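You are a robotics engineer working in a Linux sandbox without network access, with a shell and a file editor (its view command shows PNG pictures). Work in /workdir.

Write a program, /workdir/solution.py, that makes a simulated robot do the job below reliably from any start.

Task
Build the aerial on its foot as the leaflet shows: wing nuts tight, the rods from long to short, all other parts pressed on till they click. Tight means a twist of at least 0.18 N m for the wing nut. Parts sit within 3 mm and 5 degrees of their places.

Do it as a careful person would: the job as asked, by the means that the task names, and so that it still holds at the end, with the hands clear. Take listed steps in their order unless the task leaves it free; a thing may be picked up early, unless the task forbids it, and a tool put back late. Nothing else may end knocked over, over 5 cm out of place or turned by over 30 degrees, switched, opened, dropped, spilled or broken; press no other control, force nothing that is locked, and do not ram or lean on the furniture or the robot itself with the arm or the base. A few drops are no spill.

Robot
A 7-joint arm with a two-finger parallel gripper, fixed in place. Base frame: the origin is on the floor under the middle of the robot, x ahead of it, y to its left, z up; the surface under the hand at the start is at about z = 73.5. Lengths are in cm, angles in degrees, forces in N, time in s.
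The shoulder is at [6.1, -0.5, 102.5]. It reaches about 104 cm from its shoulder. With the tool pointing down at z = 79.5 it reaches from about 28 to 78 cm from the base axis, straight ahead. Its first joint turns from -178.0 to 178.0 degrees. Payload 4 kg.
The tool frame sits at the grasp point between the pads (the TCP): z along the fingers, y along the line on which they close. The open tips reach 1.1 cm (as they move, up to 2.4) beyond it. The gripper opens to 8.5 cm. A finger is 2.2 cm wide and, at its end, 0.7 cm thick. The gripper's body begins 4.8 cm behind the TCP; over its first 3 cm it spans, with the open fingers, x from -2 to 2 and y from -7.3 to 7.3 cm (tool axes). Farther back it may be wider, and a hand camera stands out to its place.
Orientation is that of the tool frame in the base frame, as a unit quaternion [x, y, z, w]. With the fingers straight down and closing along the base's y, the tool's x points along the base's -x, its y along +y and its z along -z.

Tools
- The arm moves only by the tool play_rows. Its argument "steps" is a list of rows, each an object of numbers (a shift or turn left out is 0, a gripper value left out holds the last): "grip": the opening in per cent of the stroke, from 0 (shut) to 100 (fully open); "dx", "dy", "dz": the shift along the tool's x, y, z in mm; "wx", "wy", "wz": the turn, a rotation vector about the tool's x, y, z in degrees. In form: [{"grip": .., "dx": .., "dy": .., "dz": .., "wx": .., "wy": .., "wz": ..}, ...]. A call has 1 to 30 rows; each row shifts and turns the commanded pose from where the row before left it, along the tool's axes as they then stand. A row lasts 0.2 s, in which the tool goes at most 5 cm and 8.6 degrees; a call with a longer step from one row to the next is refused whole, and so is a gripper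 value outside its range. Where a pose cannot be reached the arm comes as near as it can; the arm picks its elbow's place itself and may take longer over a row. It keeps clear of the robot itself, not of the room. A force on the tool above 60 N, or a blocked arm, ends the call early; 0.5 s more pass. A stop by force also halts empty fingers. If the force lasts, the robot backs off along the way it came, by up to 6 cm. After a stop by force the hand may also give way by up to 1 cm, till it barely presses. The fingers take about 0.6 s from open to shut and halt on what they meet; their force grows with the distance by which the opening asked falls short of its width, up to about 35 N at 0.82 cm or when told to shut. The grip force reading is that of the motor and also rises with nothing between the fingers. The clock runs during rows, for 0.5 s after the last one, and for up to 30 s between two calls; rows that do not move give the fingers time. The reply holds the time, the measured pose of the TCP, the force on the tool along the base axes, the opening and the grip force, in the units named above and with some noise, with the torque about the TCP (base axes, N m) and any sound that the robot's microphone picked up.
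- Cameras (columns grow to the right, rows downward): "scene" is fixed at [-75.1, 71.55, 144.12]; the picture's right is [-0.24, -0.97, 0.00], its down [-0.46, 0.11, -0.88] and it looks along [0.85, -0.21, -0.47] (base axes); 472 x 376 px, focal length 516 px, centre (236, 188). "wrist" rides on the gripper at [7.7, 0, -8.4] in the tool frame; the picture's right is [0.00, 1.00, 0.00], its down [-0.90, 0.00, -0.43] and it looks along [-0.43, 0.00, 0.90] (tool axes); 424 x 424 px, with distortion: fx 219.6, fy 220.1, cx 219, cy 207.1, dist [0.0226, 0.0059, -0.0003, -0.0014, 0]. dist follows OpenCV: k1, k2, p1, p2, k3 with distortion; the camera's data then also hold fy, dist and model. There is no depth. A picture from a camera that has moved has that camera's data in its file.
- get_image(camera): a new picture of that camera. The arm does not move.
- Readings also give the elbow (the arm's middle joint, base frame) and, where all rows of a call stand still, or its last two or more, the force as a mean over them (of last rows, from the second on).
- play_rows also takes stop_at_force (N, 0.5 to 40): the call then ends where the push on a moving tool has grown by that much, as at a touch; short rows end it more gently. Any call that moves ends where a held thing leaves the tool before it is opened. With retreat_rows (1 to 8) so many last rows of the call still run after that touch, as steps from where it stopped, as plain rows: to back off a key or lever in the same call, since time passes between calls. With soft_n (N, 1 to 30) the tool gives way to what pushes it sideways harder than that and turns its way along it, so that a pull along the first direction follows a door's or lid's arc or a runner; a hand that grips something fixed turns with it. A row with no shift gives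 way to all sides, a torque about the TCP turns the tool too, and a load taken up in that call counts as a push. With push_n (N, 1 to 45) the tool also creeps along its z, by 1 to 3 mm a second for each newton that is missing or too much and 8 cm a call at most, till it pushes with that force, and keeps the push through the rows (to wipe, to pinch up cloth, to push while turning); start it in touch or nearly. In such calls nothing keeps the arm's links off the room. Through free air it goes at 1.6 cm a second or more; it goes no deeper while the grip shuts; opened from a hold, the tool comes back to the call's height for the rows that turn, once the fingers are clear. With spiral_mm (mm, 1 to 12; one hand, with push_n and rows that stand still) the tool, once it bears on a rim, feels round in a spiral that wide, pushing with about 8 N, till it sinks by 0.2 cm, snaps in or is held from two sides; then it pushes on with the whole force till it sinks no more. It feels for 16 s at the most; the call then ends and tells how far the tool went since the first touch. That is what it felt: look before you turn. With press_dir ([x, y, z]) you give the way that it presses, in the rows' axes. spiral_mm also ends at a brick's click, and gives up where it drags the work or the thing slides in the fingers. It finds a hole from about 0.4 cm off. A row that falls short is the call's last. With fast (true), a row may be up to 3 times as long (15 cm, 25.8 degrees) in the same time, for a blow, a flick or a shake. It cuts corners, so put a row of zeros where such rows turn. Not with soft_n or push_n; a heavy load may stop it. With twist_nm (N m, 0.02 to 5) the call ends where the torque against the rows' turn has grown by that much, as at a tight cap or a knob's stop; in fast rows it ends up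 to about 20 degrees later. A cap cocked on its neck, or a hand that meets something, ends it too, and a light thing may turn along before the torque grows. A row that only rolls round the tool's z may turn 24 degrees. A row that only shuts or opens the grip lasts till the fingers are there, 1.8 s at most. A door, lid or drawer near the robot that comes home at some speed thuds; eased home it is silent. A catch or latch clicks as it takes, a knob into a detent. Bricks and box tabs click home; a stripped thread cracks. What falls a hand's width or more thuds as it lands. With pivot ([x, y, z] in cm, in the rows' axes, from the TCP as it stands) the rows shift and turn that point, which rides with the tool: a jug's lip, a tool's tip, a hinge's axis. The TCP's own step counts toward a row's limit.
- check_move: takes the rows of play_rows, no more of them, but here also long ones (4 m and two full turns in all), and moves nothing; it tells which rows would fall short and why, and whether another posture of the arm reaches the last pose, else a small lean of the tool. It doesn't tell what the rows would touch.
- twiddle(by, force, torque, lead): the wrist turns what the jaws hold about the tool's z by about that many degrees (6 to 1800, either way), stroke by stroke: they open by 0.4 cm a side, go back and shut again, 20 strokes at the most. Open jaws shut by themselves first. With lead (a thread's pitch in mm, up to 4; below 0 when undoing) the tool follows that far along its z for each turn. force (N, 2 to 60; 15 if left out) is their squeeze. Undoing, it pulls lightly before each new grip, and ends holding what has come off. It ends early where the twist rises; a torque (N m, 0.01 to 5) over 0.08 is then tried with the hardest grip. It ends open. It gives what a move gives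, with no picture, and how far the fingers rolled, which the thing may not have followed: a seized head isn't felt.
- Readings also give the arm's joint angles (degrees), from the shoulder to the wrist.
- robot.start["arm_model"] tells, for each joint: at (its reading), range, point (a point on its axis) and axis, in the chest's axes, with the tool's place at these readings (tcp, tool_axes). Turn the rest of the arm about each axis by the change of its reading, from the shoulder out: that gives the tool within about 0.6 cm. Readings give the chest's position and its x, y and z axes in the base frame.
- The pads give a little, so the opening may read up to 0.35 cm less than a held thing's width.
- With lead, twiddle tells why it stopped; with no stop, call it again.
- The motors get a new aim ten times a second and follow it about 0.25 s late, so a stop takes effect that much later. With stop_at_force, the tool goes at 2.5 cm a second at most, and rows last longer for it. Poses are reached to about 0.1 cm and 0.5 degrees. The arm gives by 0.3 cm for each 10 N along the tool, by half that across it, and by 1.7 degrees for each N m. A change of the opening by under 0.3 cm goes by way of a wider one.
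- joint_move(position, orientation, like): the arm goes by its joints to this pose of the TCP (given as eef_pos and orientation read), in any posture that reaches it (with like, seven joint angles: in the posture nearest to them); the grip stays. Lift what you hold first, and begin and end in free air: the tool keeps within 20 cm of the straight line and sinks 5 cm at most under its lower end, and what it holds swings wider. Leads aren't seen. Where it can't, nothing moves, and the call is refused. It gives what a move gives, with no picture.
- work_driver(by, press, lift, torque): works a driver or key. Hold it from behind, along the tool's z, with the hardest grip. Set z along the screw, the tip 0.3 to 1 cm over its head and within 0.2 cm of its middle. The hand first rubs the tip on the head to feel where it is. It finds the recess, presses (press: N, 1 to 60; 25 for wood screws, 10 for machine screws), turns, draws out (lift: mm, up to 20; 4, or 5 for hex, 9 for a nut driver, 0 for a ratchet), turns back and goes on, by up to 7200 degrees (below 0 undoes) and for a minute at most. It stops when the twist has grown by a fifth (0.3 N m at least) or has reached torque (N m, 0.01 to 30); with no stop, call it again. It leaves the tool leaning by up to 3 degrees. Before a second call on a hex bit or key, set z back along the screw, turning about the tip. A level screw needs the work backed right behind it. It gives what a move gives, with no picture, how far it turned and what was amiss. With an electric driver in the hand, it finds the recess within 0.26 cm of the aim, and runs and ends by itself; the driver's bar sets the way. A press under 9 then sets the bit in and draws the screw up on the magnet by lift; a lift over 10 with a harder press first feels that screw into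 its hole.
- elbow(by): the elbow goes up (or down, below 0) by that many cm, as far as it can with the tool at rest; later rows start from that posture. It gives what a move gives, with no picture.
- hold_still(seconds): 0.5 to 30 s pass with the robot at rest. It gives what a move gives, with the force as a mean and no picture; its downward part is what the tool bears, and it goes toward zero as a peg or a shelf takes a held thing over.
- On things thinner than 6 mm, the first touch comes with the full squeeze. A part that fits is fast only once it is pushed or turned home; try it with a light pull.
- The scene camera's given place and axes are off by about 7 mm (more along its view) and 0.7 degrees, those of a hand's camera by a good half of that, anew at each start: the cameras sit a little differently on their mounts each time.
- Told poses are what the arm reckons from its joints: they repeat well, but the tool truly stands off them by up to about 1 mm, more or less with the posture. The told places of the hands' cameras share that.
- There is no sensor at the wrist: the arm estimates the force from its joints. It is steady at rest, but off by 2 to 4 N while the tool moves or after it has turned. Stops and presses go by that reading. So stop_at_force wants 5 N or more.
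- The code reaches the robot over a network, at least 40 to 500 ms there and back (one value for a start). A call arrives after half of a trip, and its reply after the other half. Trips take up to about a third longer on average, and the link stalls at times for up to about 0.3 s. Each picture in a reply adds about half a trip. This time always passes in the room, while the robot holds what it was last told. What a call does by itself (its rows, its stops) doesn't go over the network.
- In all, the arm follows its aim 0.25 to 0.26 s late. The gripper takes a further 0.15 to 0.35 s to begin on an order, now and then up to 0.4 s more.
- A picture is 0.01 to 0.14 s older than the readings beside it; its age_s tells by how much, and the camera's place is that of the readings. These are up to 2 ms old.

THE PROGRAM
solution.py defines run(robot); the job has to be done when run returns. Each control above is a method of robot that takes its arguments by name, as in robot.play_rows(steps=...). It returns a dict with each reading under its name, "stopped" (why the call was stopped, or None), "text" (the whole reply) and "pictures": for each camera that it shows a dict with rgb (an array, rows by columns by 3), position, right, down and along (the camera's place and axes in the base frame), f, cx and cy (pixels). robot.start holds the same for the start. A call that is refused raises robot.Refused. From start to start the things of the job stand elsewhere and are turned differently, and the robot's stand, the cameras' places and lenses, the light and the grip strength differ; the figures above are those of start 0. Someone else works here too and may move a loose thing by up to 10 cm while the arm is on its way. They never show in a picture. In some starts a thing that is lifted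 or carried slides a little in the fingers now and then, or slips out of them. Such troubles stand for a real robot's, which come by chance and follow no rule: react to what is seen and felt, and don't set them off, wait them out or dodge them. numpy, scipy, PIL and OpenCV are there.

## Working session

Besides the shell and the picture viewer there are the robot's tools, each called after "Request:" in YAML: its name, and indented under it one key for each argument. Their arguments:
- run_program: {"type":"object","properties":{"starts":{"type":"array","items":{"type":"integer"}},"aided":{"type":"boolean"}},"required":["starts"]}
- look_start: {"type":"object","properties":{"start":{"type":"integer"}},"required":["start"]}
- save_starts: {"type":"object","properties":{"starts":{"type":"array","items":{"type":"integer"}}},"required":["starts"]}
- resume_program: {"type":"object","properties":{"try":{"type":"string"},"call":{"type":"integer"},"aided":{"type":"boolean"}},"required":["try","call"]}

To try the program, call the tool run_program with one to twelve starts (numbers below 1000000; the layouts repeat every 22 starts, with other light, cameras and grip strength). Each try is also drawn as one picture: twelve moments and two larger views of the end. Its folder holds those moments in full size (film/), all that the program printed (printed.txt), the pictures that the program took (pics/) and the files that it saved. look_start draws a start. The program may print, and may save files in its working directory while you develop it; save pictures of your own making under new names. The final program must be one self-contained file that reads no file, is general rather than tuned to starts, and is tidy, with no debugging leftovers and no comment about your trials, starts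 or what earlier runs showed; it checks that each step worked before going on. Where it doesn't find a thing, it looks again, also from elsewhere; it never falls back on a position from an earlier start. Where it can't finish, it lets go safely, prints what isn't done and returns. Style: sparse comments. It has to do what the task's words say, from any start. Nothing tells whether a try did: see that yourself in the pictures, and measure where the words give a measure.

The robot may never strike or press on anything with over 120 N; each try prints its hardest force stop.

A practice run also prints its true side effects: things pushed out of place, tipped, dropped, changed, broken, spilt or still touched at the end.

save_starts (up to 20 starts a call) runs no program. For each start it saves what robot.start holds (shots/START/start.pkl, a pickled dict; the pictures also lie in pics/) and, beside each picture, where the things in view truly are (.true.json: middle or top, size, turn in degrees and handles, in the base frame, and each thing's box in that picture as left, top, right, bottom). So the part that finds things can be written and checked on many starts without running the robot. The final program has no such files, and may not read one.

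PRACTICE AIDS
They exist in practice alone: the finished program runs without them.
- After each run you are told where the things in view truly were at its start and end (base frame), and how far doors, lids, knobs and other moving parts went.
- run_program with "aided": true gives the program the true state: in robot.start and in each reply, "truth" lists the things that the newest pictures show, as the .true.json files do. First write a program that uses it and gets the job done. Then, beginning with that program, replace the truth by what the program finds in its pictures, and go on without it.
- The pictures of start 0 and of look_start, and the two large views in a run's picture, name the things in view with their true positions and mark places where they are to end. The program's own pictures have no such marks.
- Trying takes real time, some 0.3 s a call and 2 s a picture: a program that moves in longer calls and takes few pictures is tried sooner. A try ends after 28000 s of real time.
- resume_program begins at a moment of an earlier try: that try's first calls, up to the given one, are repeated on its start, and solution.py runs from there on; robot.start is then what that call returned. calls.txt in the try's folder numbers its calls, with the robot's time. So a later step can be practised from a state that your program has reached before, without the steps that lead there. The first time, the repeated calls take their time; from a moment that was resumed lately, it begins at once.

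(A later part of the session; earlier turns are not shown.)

```bash
cd /workdir; mkdir -p ex; cat > ex/lib0.py <<'E'
import numpy as np, cv2, pickle, time, os
from scipy.spatial.transform import Rotation as Ro

def Rz(a): return Ro.from_euler('z',a,degrees=True).as_matrix()
def Ry(a): return Ro.from_euler('y',a,degrees=True).as_matrix()
def Rx(a): return Ro.from_euler('x',a,degrees=True).as_matrix()
DOWN=np.diag([-1.,1,-1])
def tool(yaw,pitch=0,roll=0):
    return Rz(yaw)@Ry(-pitch)@Rx(roll)@DOWN
class Arm:
    def __init__(s,robot):
        s.r=robot; s.last=robot.start; s.shots=[]
        w=robot.start.get('pictures',{}).get('wrist')
        s.cam=np.array([7.7,0,-8.5])
    @property
    def p(s): return np.array(s.last['eef_pos'],float)
    @property
    def R(s): return Ro.from_quat(s.last['orientation']).as_matrix()
    def call(s,name,**k):
        r=getattr(s.r,name)(**k)
        if 'eef_pos' in r: s.last=r
        return r
    def rows(s,p,R=None,grip=None,step=4.5,turn=8):
        p0,R0=s.p,s.R
        R=R0 if R is None else R
        w=Ro.from_matrix(R0.T@R).as_rotvec(degrees=True)
        d=np.array(p)-p0
        n=int(max(1,np.ceil(np.linalg.norm(d)/step),np.ceil(np.linalg.norm(w)/turn)))
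        out=[]
        for i in range(n):
            Ri=R0@Ro.from_rotvec(w*i/n,degrees=True).as_matrix()
            t=Ri.T@d/n*10
            r=dict(dx=t[0],dy=t[1],dz=t[2],wx=w[0]/n,wy=w[1]/n,wz=w[2]/n)
            if grip is not None: r['grip']=grip
            out.append({k:float(v) for k,v in r.items()})
        return out
    def go(s,p,R=None,grip=None,step=4.5,turn=8,**k):
        rows=s.rows(p,R,grip,step,turn)
        for i in range(0,len(rows),30):
            r=s.call('play_rows',steps=rows[i:i+30],**k)
            if r['stopped']: print('STOP',r['stopped']); break
        return r
    def shot(s,tag,cam='wrist'):
        r=s.call('get_image',camera=cam)
        d=dict(r['pictures'][cam]); d['tag']=tag; d['p']=s.p; d['R']=s.R; d['truth']=r.get('truth'); d['width']=s.last['width']
        s.shots.append(d); return r
    def save(s): pickle.dump(s.shots,open('shots.pkl','wb'))
def brief(r):
    return {k:r.get(k) for k in ('time','eef_pos','contact_force','torque','width','gripper_force','stopped')}
E
cat > ex/e1.py <<'E'
def run(robot):
    a=Arm(robot)
    print(os.getcwd(), [x for x in dir(robot) if not x.startswith('_')])
    print(robot.start.get('truth'))
    o=np.array([46.6,68.8,73.5]); e=np.array([27.2,-31.4,0])/41.54; up=np.array([11.2,9.7,26])/29.93; n=np.cross(e,up)
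    print(n)
    yaw=np.degrees(np.arctan2(-n[1],-n[0]))
    R=tool(yaw,48)
    first=True
    for h,xs in ((24,(7,16,25,34)),(16,(34,25,16,7)),(9,(7,16,25,34))):
        for x in xs:
            if h==9: R=tool(yaw,30)
            c=o+e*x+up*h+n*16
            t=time.time()
            r=a.go(c-R@a.cam,R)
            print(time.time()-t, c-R@a.cam, r['eef_pos'], r['joint angles'])
            if first: print(r['text'], r.keys(), r['pictures'].keys())
            t=time.time()
            r=a.shot(f'leaf{h}_{x}')
            print(time.time()-t)
            if first: print(r['text'], r.keys(), r['pictures'].keys())
            first=False
    a.go(a.p+[0,0,15])
    print(robot.check_move(steps=[dict(dx=-900.)]))
    print(robot.check_move(steps=[dict(wz=300.)]))
    print(robot.check_move(steps=[dict(dz=-10.)]))
    a.save()
E
cat ex/lib0.py ex/e1.py > solution.py
```

```text
(no output)
```

Request:
run_program:
  starts: [0]
  aided: true

```text
start 0: the program ran to its end; ended at 22 s after 28 calls; force stops 0; side effects: none; picture: runs/004_start0/film.png
truly, at the start (base frame, cm): aerial foot middle [45.2, 37.1, 80.0], turned -45.0 degrees; boom saddle middle [33.8, 44.8, 75.3], turned -45.0 degrees; aerial boom middle [35.3, 27.2, 75.3], turned -45.0 degrees; clamp plate middle [50.8, 50.8, 75.0], turned -146.0 degrees; wing nut middle [39.2, 61.3, 75.5], turned 92.0 degrees; wing nut middle [61.5, 30.9, 75.5], turned -167.0 degrees; reflector rod middle [24.2, 63.9, 75.7], turned -32.0 degrees; dipole loop middle [12.9, 71.4, 74.7], turned 122.0 degrees; balun block middle [39.4, 53.9, 75.6], turned 143.0 degrees; dipole cover middle [32.3, 57.4, 75.3], turned 169.0 degrees; long director rod middle [61.7, 5.6, 75.7], turned -60.0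 degrees; long director rod middle [66.1, 20.7, 75.7], turned -45.0 degrees; medium director rod middle [63.2, 25.8, 75.7], turned 138.0 degrees; medium director rod middle [75.3, 20.9, 75.7], turned 141.0 degrees; short director rod middle [75.5, 7.2, 75.7], turned 142.0 degrees; short director rod middle [84.4, 3.9, 74.6], turned 126.0 degrees
truly, at the end (base frame, cm): aerial foot middle [45.2, 37.1, 80.0], turned -45.0 degrees; boom saddle middle [33.8, 44.8, 75.3], turned -45.0 degrees; aerial boom middle [35.3, 27.2, 75.3], turned -45.0 degrees; clamp plate middle [50.8, 50.8, 75.0], turned -146.0 degrees; wing nut middle [39.2, 61.3, 75.5], turned 92.0 degrees; reflector rod middle [24.2, 63.9, 75.7], turned -32.0 degrees; dipole loop middle [12.9, 71.4, 74.7], turned 122.0 degrees; balun block middle [39.4, 53.9, 75.6], turned 143.0 degrees; dipole cover middle [32.3, 57.4, 75.3], turned 169.0 degrees; long director rod middle [61.7, 5.6, 75.7], turned -60.0 degrees; long director rod middle [66.1, 20.7, 75.7], turned -45.0 degrees; medium director rod middle [63.2, 25.8, 75.7], turned 138.0 degrees; medium director rod middle [75.3, 20.9, 75.7], turned 141.0 degrees; short director rod middle [75.5, 7.2, 75.7], turned 142.0 degrees; short director rod middle [84.4, 3.9, 74.6], turned 126.0 degrees; aerial leaflet middle [68.3, 58.7, 86.8], turned -49.0 degrees
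': 126.0, 'tilt': 0, 'foot_top_z': [73.5, 75.7]}, {'name': 'aerial leaflet', 'centre': [68.3, 58.7, 86.8], 'size': [42.0, 19.3, 26.5], 'yaw': -49.0, 'tilt': 0, 'foot_top_z': [73.5, 100.0]}], 'pictures': {}}
{'stopped': None, 'text': 'every row is in reach', 'every row is in reach': '', 'truth': [{'name': 'aerial foot', 'centre': [45.2, 37.1, 80.0], 'size': [13.4, 13.4, 10.9], 'yaw': -45.0, 'tilt': 0, 'foot_top_z': [74.6, 85.5]}, {'name': 'boom saddle', 'centre': [33.8, 44.8, 75.3], 'size': [3.6, 7.0, 1.5], 'yaw': -45.0, 'tilt': 0, 'foot_top_z': [74.6, 76.1]}, {'name': 'aerial boom', 'centre': [35.3, 27.2, 75.3], 'size': [42.0, 1.5, 1.5], 'yaw': -45.0, 'tilt': 0, 'foot_top_z': [74.6, 76.1]}, {'name': 'clamp plate', 'centre': [50.8, 50.8, 75.0], 'size': [2.2, 7.0, 0.9], 'yaw': -146.0, 'tilt': 0, 'foot_top_z': [74.6, 75.5]}, {'name': 'wing nut', 'centre': [39.2, 61.3, 75.5], 'size': [3.0, 1.5, 1.8], 'yaw': 92.0, 'tilt': 0, 'foot_top_z': [74.6, 76.4]}, {'name': 'reflector rod', 'centre': [24.2, 63.9, 75.7], 'size': [1.8, 25.0, 2.2], 'yaw': -32.0, 'tilt': 0, 'foot_top_z': [74.6, 76.8]}, {'name': 'dipole loop', 'centre': [12.9, 71.4, 74.7], 'size': [3.6, 21.4, 2.5], 'yaw': 122.0, 'tilt': 0, 'foot_top_z': [73.5, 76.0]}, {'name': 'balun block', 'centre': [39.4, 53.9, 75.6], 'size': [1.9, 2.9, 2.0], 'yaw': 143.0, 'tilt': 0, 'foot_top_z': [74.6, 76.6]}, {'name': 'dipole cover', 'centre': [32.3, 57.4, 75.3], 'size': [3.6, 4.6, 1.5], 'yaw': 169.0, 'tilt': 0, 'foot_top_z': [74.6, 76.1]}, {'name': 'long director rod', 'centre': [61.7, 5.6, 75.7], 'size': [1.8, 18.0, 2.2], 'yaw': -60.0, 'tilt': 0, 'foot_top_z': [74.6, 76.8]}, {'name': 'long director rod', 'centre': [66.1, 20.7, 75.7], 'size': [1.8, 18.0, 2.2], 'yaw': -45.0, 'tilt': 0, 'foot_top_z': [74.6, 76.8]}, {'name': 'medium director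 rod', 'centre': [63.2, 25.8, 75.7], 'size': [1.8, 15.5, 2.2], 'yaw': 138.0, 'tilt': 0, 'foot_top_z': [74.6, 76.8]}, {'name': 'medium director rod', 'centre': [75.3, 20.9, 75.7], 'size': [1.8, 15.5, 2.2], 'yaw': 141.0, 'tilt': 0, 'foot_top_z': [74.6, 76.8]}, {'name': 'short director rod', 'centre': [75.5, 7.2, 75.7], 'size': [1.8, 13.0, 2.2], 'yaw': 142.0, 'tilt': 0, 'foot_top_z': [74.6, 76.8]}, {'name': 'short director rod', 'centre': [84.4, 3.9, 74.6], 'size': [1.8, 13.0, 2.2], 'yaw': 126.0, 'tilt': 0, 'foot_top_z': [73.5, 75.7]}, {'name': 'aerial leaflet', 'centre': [68.3, 58.7, 86.8], 'size': [42.0, 19.3, 26.5], 'yaw': -49.0, 'tilt': 0, 'foot_top_z': [73.5, 100.0]}], 'pictures': {}}
```

```bash
cd /workdir; ls runs/004_start0 runs/004_start0/pics; cut -c1-330 runs/004_start0/printed.txt; head -5 runs/004_start0/calls.txt | cut -c1-200
```

```text
runs/004_start0:
calls.txt
film
film.png
pics
printed.txt
shots.pkl
solution.py

runs/004_start0/pics:
000_scene.json
000_scene.png
000_wrist.json
000_wrist.png
002_wrist.json
002_wrist.png
004_wrist.json
004_wrist.png
007_wrist.json
007_wrist.png
009_wrist.json
009_wrist.png
011_wrist.json
011_wrist.png
013_wrist.json
013_wrist.png
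016_wrist.json
016_wrist.png
018_wrist.json
018_wrist.png
020_wrist.json
020_wrist.png
023_wrist.json
023_wrist.png
025_wrist.json
025_wrist.png
027_wrist.json
027_wrist.png
/workdir/runs/004_start0 ['Refused', 'start']
[{'name': 'aerial foot', 'centre': [45.2, 37.1, 80.0], 'size': [13.4, 13.4, 10.9], 'yaw': -45.0, 'tilt': 0, 'foot_top_z': [74.6, 85.5]}, {'name': 'boom saddle', 'centre': [33.8, 44.8, 75.3], 'size': [3.6, 7.0, 1.5], 'yaw': -45.0, 'tilt': 0, 'foot_top_z': [74.6, 76.1]}, {'name': 'aerial boom', 'centre': [35.3, 27.2, 75.3], 'size'
[-0.65664371 -0.56881238  0.49507268]
1.7822353839874268 [ 58.32703758  69.6951854  102.30441471] [58.44, 69.62, 102.33] [50.3, 55.3, -21.6, 43.7, 45.4, 41.8, 141.7]
time: 2.8
eef_pos: [58.44, 69.62, 102.33]
orientation: [-0.318, 0.857, 0.14, 0.38]
contact_force: [-0.4, 0.2, 0.3]
torque: [-0.12, 0.08, 0.12]
width: 8.53
gripper_force: 0.0
joint angles: [50.3, 55.3, -21.6, 43.7, 45.4, 41.8, 141.7]
elbow: [28.49, 26.09, 126.59]
joints allow a turn about the tool's z of: [360.0, -40.0]
chest position: [0.01, 0.01, 102.47]
chest axes: [[1.0, 0.0, 0.0], [0.0, 1.0, 0.0], [0.0, 0.0, 1.0]] dict_keys(['stopped', 'text', 'time', 'eef_pos', 'orientation', 'contact_force', 'torque', 'width', 'gripper_force', 'joint angles', 'elbow', "joints allow a turn about the tool's z of", 'chest position', 'chest axes', 'truth', 'pictures']) dict_keys([])
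0.7732152938842773
taken dict_keys(['stopped', 'text', 'taken', 'truth', 'pictures']) dict_keys(['wrist'])
0.8061370849609375 [ 64.22015264  62.89210403 102.30441471] [64.14, 63.0, 102.33] [40.1, 52.0, -24.6, 52.1, 44.1, 35.0, 146.6]
0.7085003852844238
1.4170410633087158 [ 70.11326771  56.08902267 102.30441471] [70.18, 56.01, 102.24] [29.4, 52.1, -30.4, 53.7, 41.6, 33.5, 156.5]
1.0979833602905273
0.9733943939208984 [ 76.00638278  49.2859413  102.30441471] [75.97, 49.35, 102.35] [19.5, 54.4, -37.3, 51.3, 38.9, 34.5, 168.0]
0.7050068378448486
0.952948808670044 [73.01273093 46.69322496 95.35486576] [73.02, 46.66, 95.34] [19.0, 50.9, -27.6, 69.9, 40.8, 17.3, 158.7]
0.6799423694610596
1.1185975074768066 [67.11961586 53.49630633 95.35486576] [67.21, 53.51, 95.38] [32.5, 48.4, -17.2, 71.5, 42.4, 16.4, 146.3]
0.6752834320068359
1.1201019287109375 [61.22650079 60.2993877  95.35486576] [61.27, 60.18, 95.3] [45.4, 48.3, -9.2, 70.0, 43.7, 18.4, 135.7]
0.8675746917724609
0.9347250461578369 [55.33338572 67.10246906 95.35486576] [55.26, 67.24, 95.38] [56.1, 50.9, -4.9, 63.6, 42.4, 24.2, 130.6]
0.6440622806549072
1.1270112991333008 [52.29773944 64.47331155 85.72818949] [52.2, 64.46, 85.85] [50.5, 59.0, -17.7, 55.1, 34.7, 42.0, 144.0]
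0.6996915340423584
1.6625401973724365 [58.19085451 57.67023018 85.72818949] [58.16, 57.77, 85.74] [40.9, 56.8, -20.2, 61.3, 34.8, 37.4, 149.9]
1.673490047454834
1.4364087581634521 [64.08396958 50.86714881 85.72818949] [64.06, 50.87, 85.71] [30.5, 56.4, -24.3, 63.7, 34.3, 35.5, 158.2]
0.9356057643890381
1.650132656097412 [69.97708465 44.06406744 85.72818949] [69.96, 44.08, 85.7] [20.0, 58.5, -30.6, 61.6, 35.3, 37.0, 167.0]
0.9683704376220703
{'stopped': None, 'text': 'would fall short: row 1 (row 1: joint 7 at its end (1 is at the shoulder); short by 84.9 cm and 0.0 degrees; no clear posture reaches the last pose from here)', 'would fall short': 'row 1 (row 1: joint 7 at its end (1 is at the shoulder); short by 84.9 cm and 0.0 degrees; no clear posture reaches the l
{'stopped': None, 'text': 'every row is in reach', 'every row is in reach': '', 'truth': [{'name': 'aerial foot', 'centre': [45.2, 37.1, 80.0], 'size': [13.4, 13.4, 10.9], 'yaw': -45.0, 'tilt': 0, 'foot_top_z': [74.6, 85.5]}, {'name': 'boom saddle', 'centre': [33.8, 44.8, 75.3], 'size': [3.6, 7.0, 1.5], 'yaw': -45.0, 'tilt': 0, 
{'stopped': None, 'text': 'every row is in reach', 'every row is in reach': '', 'truth': [{'name': 'aerial foot', 'centre': [45.2, 37.1, 80.0], 'size': [13.4, 13.4, 10.9], 'yaw': -45.0, 'tilt': 0, 'foot_top_z': [74.6, 85.5]}, {'name': 'boom saddle', 'centre': [33.8, 44.8, 75.3], 'size': [3.6, 7.0, 1.5], 'yaw': -45.0, 'tilt': 0, 
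1 2.8 s play_rows
2 2.9 s get_image
3 4.1 s play_rows
4 4.2 s get_image
5 5.6 s play_rows
```

```bash
cd /workdir; python3 -c "
import cv2,numpy as np,pickle
S=pickle.load(open('runs/004_start0/shots.pkl','rb'))
ims=[cv2.resize(s['rgb'][::-1,::-1,::-1][60:],None,fx=2,fy=2,interpolation=cv2.INTER_CUBIC) for s in S]
for k in range(3):
    a=ims[4*k:4*k+4]
    cv2.imwrite(f'v/leaf{k}.png',np.vstack([np.hstack(a[:2]),np.hstack(a[2:])]))
"
```

```text
(no output)
```

View /workdir/v/leaf0.png

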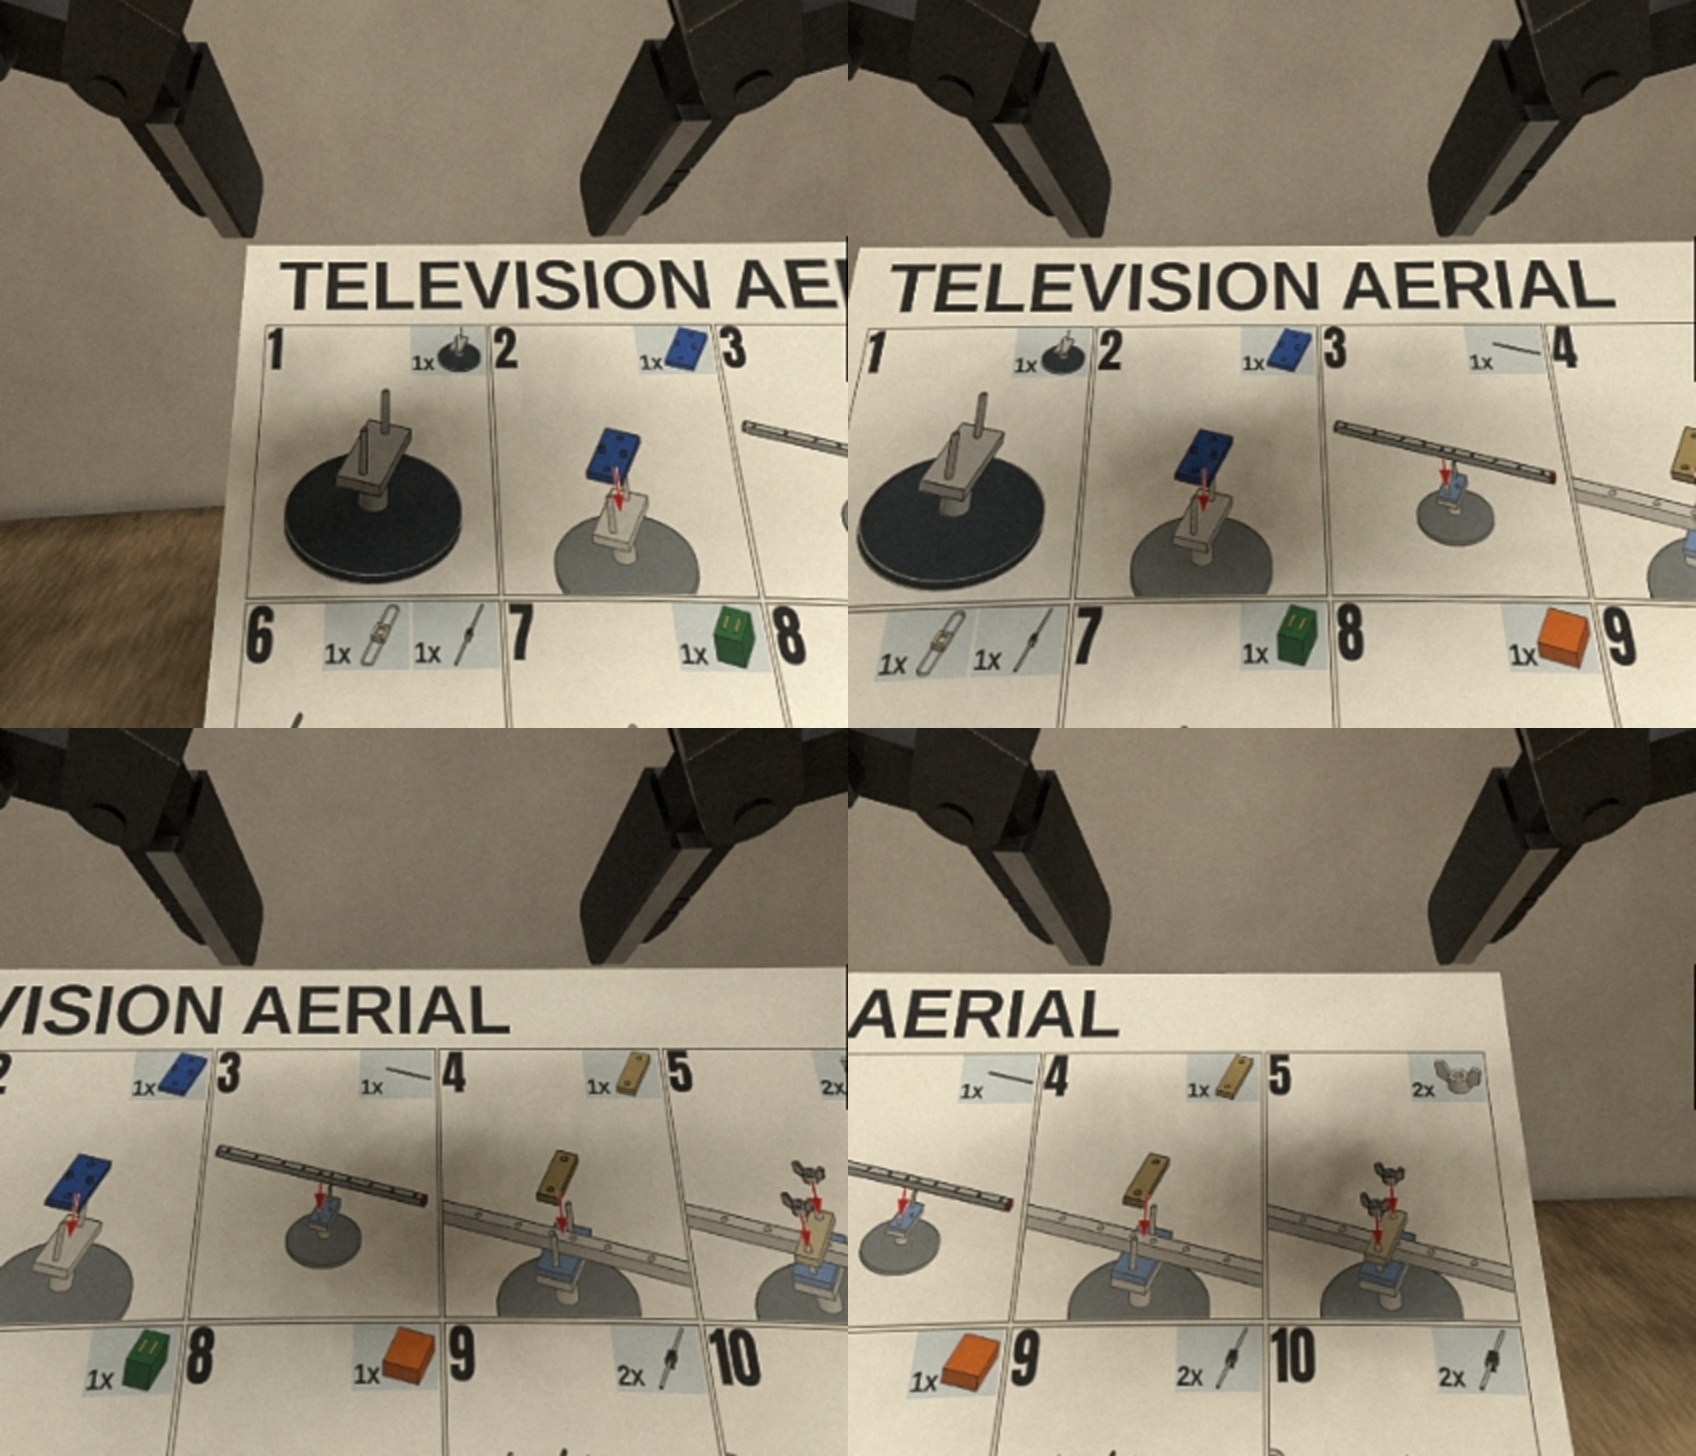

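View /workdir/v/leaf1.png

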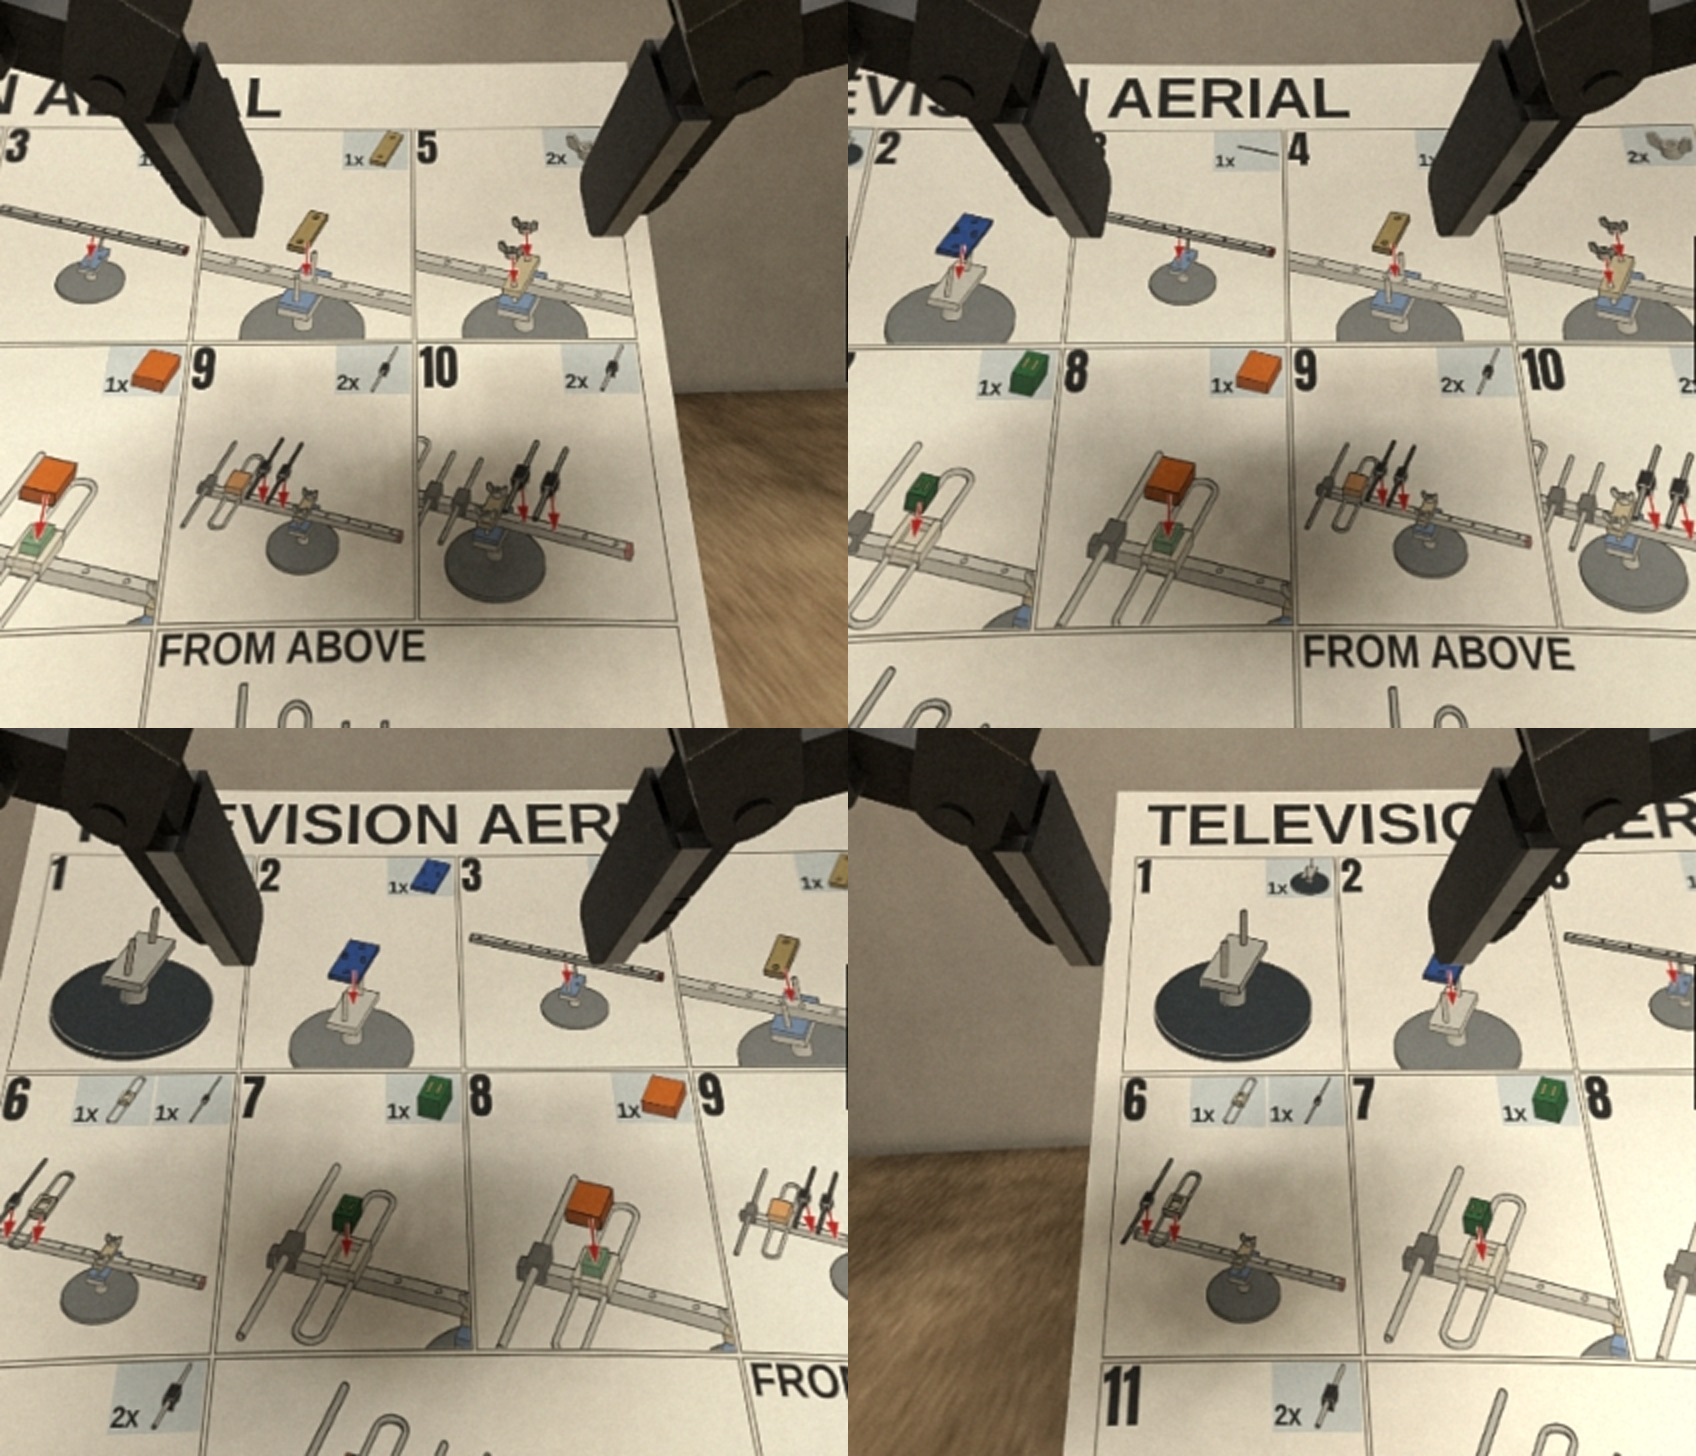

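```bash
cd /workdir; python3 -c "
import cv2,numpy as np,pickle
S=pickle.load(open('runs/004_start0/shots.pkl','rb'))
ims=[cv2.resize(s['rgb'][::-1,::-1,::-1][150:370,50:370],None,fx=2,fy=2,interpolation=cv2.INTER_CUBIC) for s in S]
cv2.imwrite(f'v/leaf2.png',np.hstack([ims[8],ims[9],ims[11]]))
"
```

```text
(no output)
```

View /workdir/v/leaf2.png

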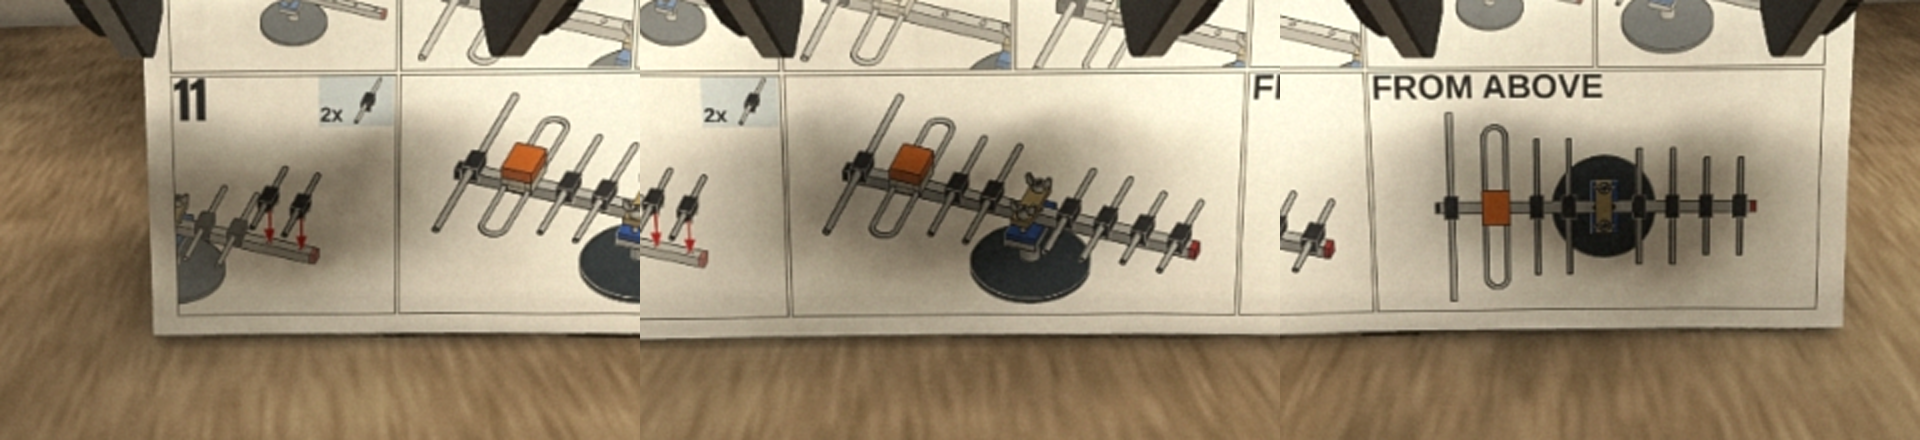

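```bash
cd /workdir; cat > ex/e2.py <<'E'
def run(robot):
    a=Arm(robot)
    T=robot.start['truth']
    def get(n,k=0): return [t for t in T if t['name']==n][k]
    def look(tag,c,top,yaws,clear=3.0,pitches=(0,)):
        a.go([a.p[0],a.p[1],95])
        a.go([c[0],c[1],95],tool(yaws[0]))
        for y in yaws:
          for pt in pitches:
            R=tool(y,pt)
            p=np.array([c[0],c[1],top+clear])-Rz(y)@np.array([1.0 if pt<=0 else 6,0,0])
            if pt<0: p=p+Rz(y)@np.array([3.,0,0])
            a.go(p,R); r=a.call('hold_still',seconds=0.5)
            print(tag,y,pt,np.round(p,2),r['eef_pos'],r['joint angles'])
            a.shot(f'{tag}_{y}_{pt}')
    t=get('aerial foot'); look('foot',t['centre'],85.5,[-45,0,45,90,135],2.5)
    t=get('boom saddle'); look('saddle',t['centre'],76.1,[45,0,-45],pitches=(0,-25))
    t=get('dipole cover'); look('cover',t['centre'],76.1,[-11,35,79])
    t=get('balun block'); look('balun',t['centre'],76.6,[53,10,-37])
    t=get('wing nut'); look('nut',t['centre'],76.4,[2,45,92],1.5,pitches=(0,-25))
    t=get('reflector rod'); look('refl',t['centre'],76.8,[103,58,-32],2,pitches=(0,-25))
    look('refl',t['centre'],76.8,[58,103,148],1,pitches=(30,))
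    t=get('dipole loop'); look('dip',t['centre'],76.0,[122,77,32],2,pitches=(0,-25))
    look('dip',t['centre'],76.0,[32,77],1.5,pitches=(30,))
    t=get('clamp plate'); look('plate',t['centre'],76.0,[34,80],4)
    t=get('aerial boom')
    for s in (-16,-8,0,8,16):
        look('boom%d'%s,np.array(t['centre'])+Rz(-45)@[s,0,0],76.1,[45],4,pitches=(0,-25))
    a.go(a.p+[0,0,15])
    a.save()
E
cat ex/lib0.py ex/e2.py > solution.py
```

```text
(no output)
```

Request:
run_program:
  starts: [0]
  aided: true

```text
start 0: the program ran to its end; ended at 212 s after 187 calls; force stops 0; side effects: none; picture: runs/005_start0/film.png
truly, at the start (base frame, cm): aerial foot middle [45.2, 37.1, 80.0], turned -45.0 degrees; boom saddle middle [33.8, 44.8, 75.3], turned -45.0 degrees; aerial boom middle [35.3, 27.2, 75.3], turned -45.0 degrees; clamp plate middle [50.8, 50.8, 75.0], turned -146.0 degrees; wing nut middle [39.2, 61.3, 75.5], turned 92.0 degrees; wing nut middle [61.5, 30.9, 75.5], turned -167.0 degrees; reflector rod middle [24.2, 63.9, 75.7], turned -32.0 degrees; dipole loop middle [12.9, 71.4, 74.7], turned 122.0 degrees; balun block middle [39.4, 53.9, 75.6], turned 143.0 degrees; dipole cover middle [32.3, 57.4, 75.3], turned 169.0 degrees; long director rod middle [61.7, 5.6, 75.7], turned -60.0 degrees; long director rod middle [66.1, 20.7, 75.7], turned -45.0 degrees; medium director rod middle [63.2, 25.8, 75.7], turned 138.0 degrees; medium director rod middle [75.3, 20.9, 75.7], turned 141.0 degrees; short director rod middle [75.5, 7.2, 75.7], turned 142.0 degrees; short director rod middle [84.4, 3.9, 74.6], turned 126.0 degrees
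truly, at the end (base frame, cm): aerial foot middle [45.2, 37.1, 80.0], turned -45.0 degrees; boom saddle middle [33.8, 44.8, 75.3], turned -45.0 degrees; aerial boom middle [35.3, 27.2, 75.3], turned -45.0 degrees; clamp plate middle [50.8, 50.8, 75.0], turned -146.0 degrees; wing nut middle [39.2, 61.3, 75.5], turned 92.0 degrees; wing nut middle [61.5, 30.9, 75.5], turned -167.0 degrees; reflector rod middle [31.5, 58.3, 75.7], turned -26.0 degrees; dipole loop middle [12.9, 71.4, 74.7], turned 122.0 degrees; balun block middle [39.4, 53.9, 75.6], turned 143.0 degrees; dipole cover middle [34.2, 57.2, 75.3], turned 161.0 degrees; long director rod middle [61.7, 5.6, 75.7], turned -60.0 degrees; long director rod middle [66.1, 20.7, 75.7], turned -45.0 degrees; medium director rod middle [63.2, 25.8, 75.7], turned 138.0 degrees; medium director rod middle [75.3, 20.9, 75.7], turned 141.0 degrees; short director rod middle [75.5, 7.2, 75.7], turned 142.0 degrees; short director rod middle [84.4, 3.9, 74.6], turned 126.0 degrees
-100.1, 2.4, 96.4, 106.1, 162.4]
refl -32 0 [23.35 64.43 78.8 ] [23.39, 64.4, 78.83] [56.8, 90.0, -105.4, 46.9, 100.4, 101.2, 45.2]
refl -32 -25 [25.9  62.84 78.8 ] [25.86, 62.82, 78.8] [40.6, 98.5, -116.6, 58.4, 92.0, 92.0, 50.8]
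refl 58 30 [21.02 58.81 77.8 ] [21.08, 58.85, 77.81] [41.6, 86.2, -87.3, 101.8, 116.7, 84.6, 92.3]
refl 103 30 [25.55 58.05 77.8 ] [25.48, 58.1, 77.82] [24.1, 81.9, -81.5, 96.9, 93.9, 52.3, 158.6]
refl 148 30 [29.29 60.72 77.8 ] [26.21, 58.57, 77.8] [23.3, 90.0, -91.4, 91.9, 92.6, 61.3, 175.1]
dip 122 0 [13.43 70.55 78.  ] [24.59, 59.93, 82.72] [28.9, 87.7, -98.9, 87.2, 90.7, 72.3, 175.3]
dip 122 -25 [11.84 73.1  78.  ] [24.0, 60.51, 82.48] [32.1, 89.1, -101.6, 84.8, 92.9, 77.5, 175.5]
dip 77 0 [12.68 70.43 78.  ] [12.7, 70.44, 78.02] [73.3, 85.9, -91.0, 28.2, 88.6, 94.1, 155.3]
dip 77 -25 [13.35 73.35 78.  ] [12.79, 70.82, 78.02] [82.5, 86.0, -90.0, 6.1, 88.5, 97.5, 168.1]
dip 32 0 [12.05 70.87 78.  ] [12.1, 70.88, 77.98] [75.1, 86.8, -95.4, 25.8, 93.6, 95.3, 111.0]
dip 32 -25 [14.6  72.46 78.  ] [12.61, 71.03, 77.97] [82.4, 86.7, -111.8, 4.0, 106.9, 98.0, 125.4]
dip 32 30 [ 7.81 68.22 77.5 ] [7.78, 68.11, 77.56] [73.7, 91.3, -93.8, 67.1, 121.6, 101.7, 75.0]
dip 77 30 [11.55 65.55 77.5 ] [11.51, 65.64, 77.49] [51.4, 92.2, -93.9, 92.5, 119.6, 82.4, 112.4]
plate 34 0 [49.97 50.24 80.  ] [49.9, 50.15, 80.04] [30.0, 85.3, -95.0, 46.6, 90.0, 97.0, 137.0]
plate 80 0 [50.63 49.82 80.  ] [50.54, 49.83, 79.99] [29.6, 85.2, -94.7, 46.0, 89.8, 96.8, 175.4]
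boom-16 45 0 [23.28 37.81 80.1 ] [23.26, 37.78, 80.16] [22.1, 77.2, -90.7, 109.4, 77.3, 86.2, 94.0]
boom-16 45 -25 [25.4  39.93 80.1 ] [25.39, 39.91, 80.06] [28.2, 83.7, -88.1, 77.6, 61.3, 101.1, 116.9]
boom-8 45 0 [28.94 32.15 80.1 ] [28.99, 32.14, 80.21] [11.4, 61.4, -75.1, 113.6, 67.8, 66.5, 108.3]
boom-8 45 -25 [31.06 34.27 80.1 ] [30.97, 34.3, 80.01] [20.7, 72.7, -71.2, 81.1, 50.0, 91.3, 131.4]
boom0 45 0 [34.59 26.49 80.1 ] [34.68, 26.44, 80.12] [-0.7, 61.6, -75.6, 114.5, 68.3, 66.8, 119.2]
boom0 45 -25 [36.71 28.61 80.1 ] [36.65, 28.66, 80.12] [12.4, 71.5, -69.8, 81.9, 51.3, 92.5, 139.5]
boom8 45 0 [40.25 20.84 80.1 ] [40.22, 20.78, 80.08] [-11.8, 63.0, -76.2, 112.6, 68.6, 68.1, 131.9]
boom8 45 -25 [42.37 22.96 80.1 ] [42.49, 22.97, 80.09] [5.3, 71.2, -68.1, 79.5, 53.4, 94.9, 148.5]
boom16 45 0 [45.91 15.18 80.1 ] [45.95, 15.13, 80.2] [-20.5, 64.1, -75.5, 107.3, 68.1, 70.0, 145.3]
boom16 45 -25 [48.03 17.3  80.1 ] [47.95, 17.33, 80.07] [-0.6, 71.2, -66.3, 75.5, 55.8, 96.6, 158.6]
```

```bash
cd /workdir; cat > sheet.py <<'E'
import sys,pickle,cv2,numpy as np,re
def sheet(S,out,crop=None,z=1,cols=4):
    ims=[]
    for s in S:
        im=np.ascontiguousarray(s['rgb'][:,:,::-1])
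        if crop: im=im[crop[1]:crop[3],crop[0]:crop[2]]
        im=cv2.resize(im,None,fx=z,fy=z,interpolation=cv2.INTER_CUBIC)
        cv2.putText(im,s['tag'],(3,14),0,0.5,(0,255,255),1)
        ims.append(im)
    while len(ims)%cols: ims.append(np.zeros_like(ims[0]))
    cv2.imwrite(out,np.vstack([np.hstack(ims[i:i+cols]) for i in range(0,len(ims),cols)]))
if __name__=='__main__':
    S=pickle.load(open(sys.argv[1]+'/shots.pkl','rb'))
    S=[s for s in S if re.search(sys.argv[2],s['tag'])]
    sheet(S,'v/a.png',eval(sys.argv[3]),float(sys.argv[4]),int(sys.argv[5]))
E
python3 sheet.py runs/005_start0 'foot|saddle|plate_34' '(100,100,340,340)' 1.8 4
```

```text
(no output)
```

View /workdir/v/a.png

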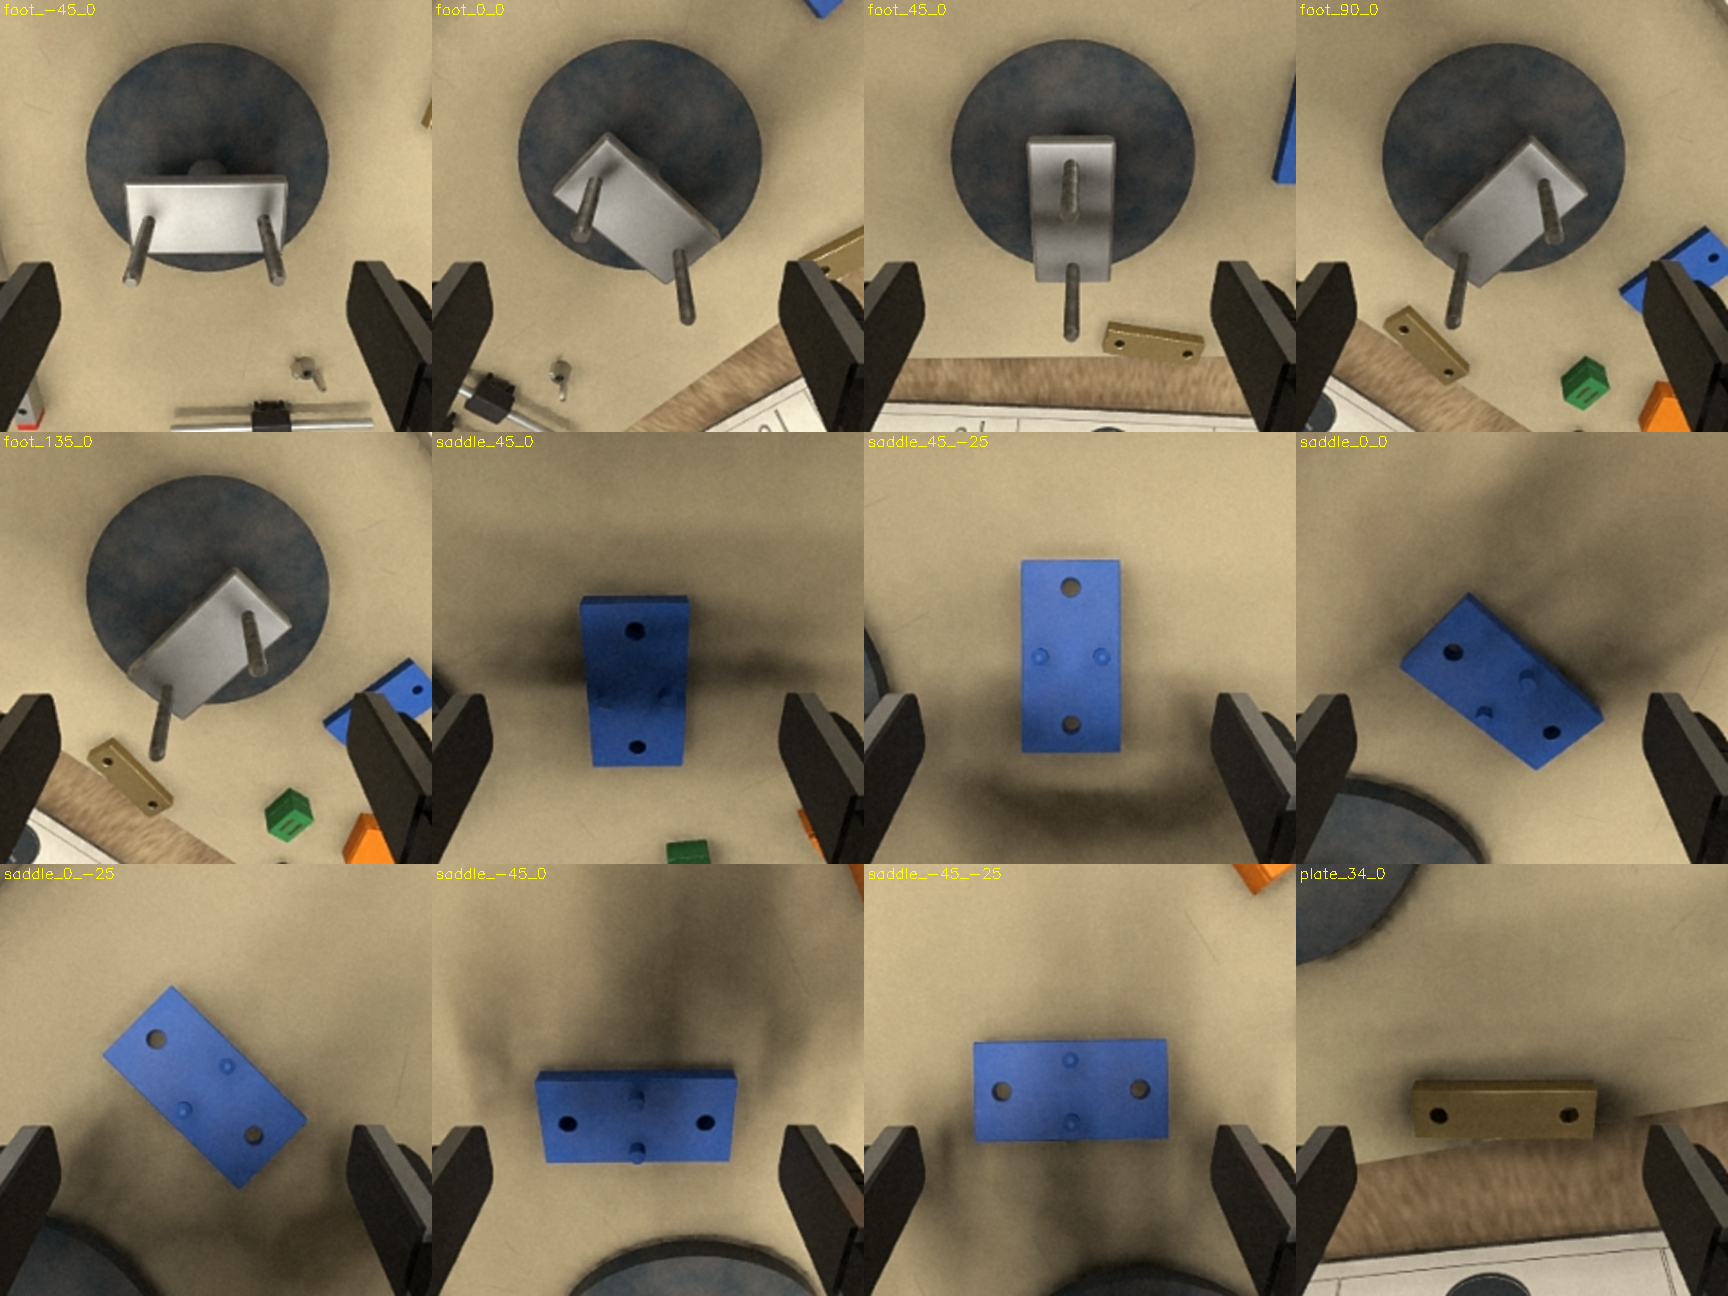

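```bash
cd /workdir; python3 sheet.py runs/005_start0 'cover|balun|nut_(2|45|92)_0|nut_2_-25|dip_(77|32)_(0|30)|dip_32_-25' '(120,120,320,320)' 1.9 5; cp v/a.png v/b.png;  python3 sheet.py runs/005_start0 'refl' '(0,0,424,340)' 1.1 3; head -32 runs/005_start0/printed.txt | cut -d']' -f1,3 | sed 's/\[.*\] \[/[/' | awk 'NR%2==1'
```

```text
foot -45 0 [37.1, 40.3, -12.4, 80.6, 8.8, 59.8, 84.1
foot 45 0 [23.7, 43.7, -35.2, 82.2, 26.8, 62.5, 161.4
foot 135 0 [13.7, 88.7, -117.3, 81.1, 93.1, 117.3, 175.5
saddle 45 -25 [37.3, 83.6, -80.3, 44.8, 63.5, 107.8, 141.9
saddle 0 -25 [20.5, 83.1, -83.2, 63.6, 55.9, 90.0, 97.4
saddle -45 -25 [5.9, 77.4, -79.3, 91.0, 59.4, 60.9, 46.4
cover 35 0 [40.9, 76.9, -76.3, 62.5, 72.2, 84.1, 113.8
balun 53 0 [33.4, 77.8, -78.9, 61.6, 74.0, 86.3, 139.7
balun -37 0 [36.6, 74.3, -69.6, 58.1, 65.7, 81.8, 53.0
nut 2 -25 [56.8, 86.5, -76.9, 1.2, 66.0, 99.8, 122.9
nut 45 -25 [60.3, 85.8, -72.8, 2.5, 70.4, 100.2, 162.0
nut 92 -25 [48.6, 86.9, -94.8, 31.9, 91.6, 97.3, 175.4
refl 103 -25 [49.5, 84.9, -95.9, 44.0, 90.0, 98.7, 175.4
refl 58 -25 [72.7, 86.1, -100.1, 2.4, 96.4, 106.1, 162.4
refl -32 -25 [40.6, 98.5, -116.6, 58.4, 92.0, 92.0, 50.8
refl 103 30 [24.1, 81.9, -81.5, 96.9, 93.9, 52.3, 158.6
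```

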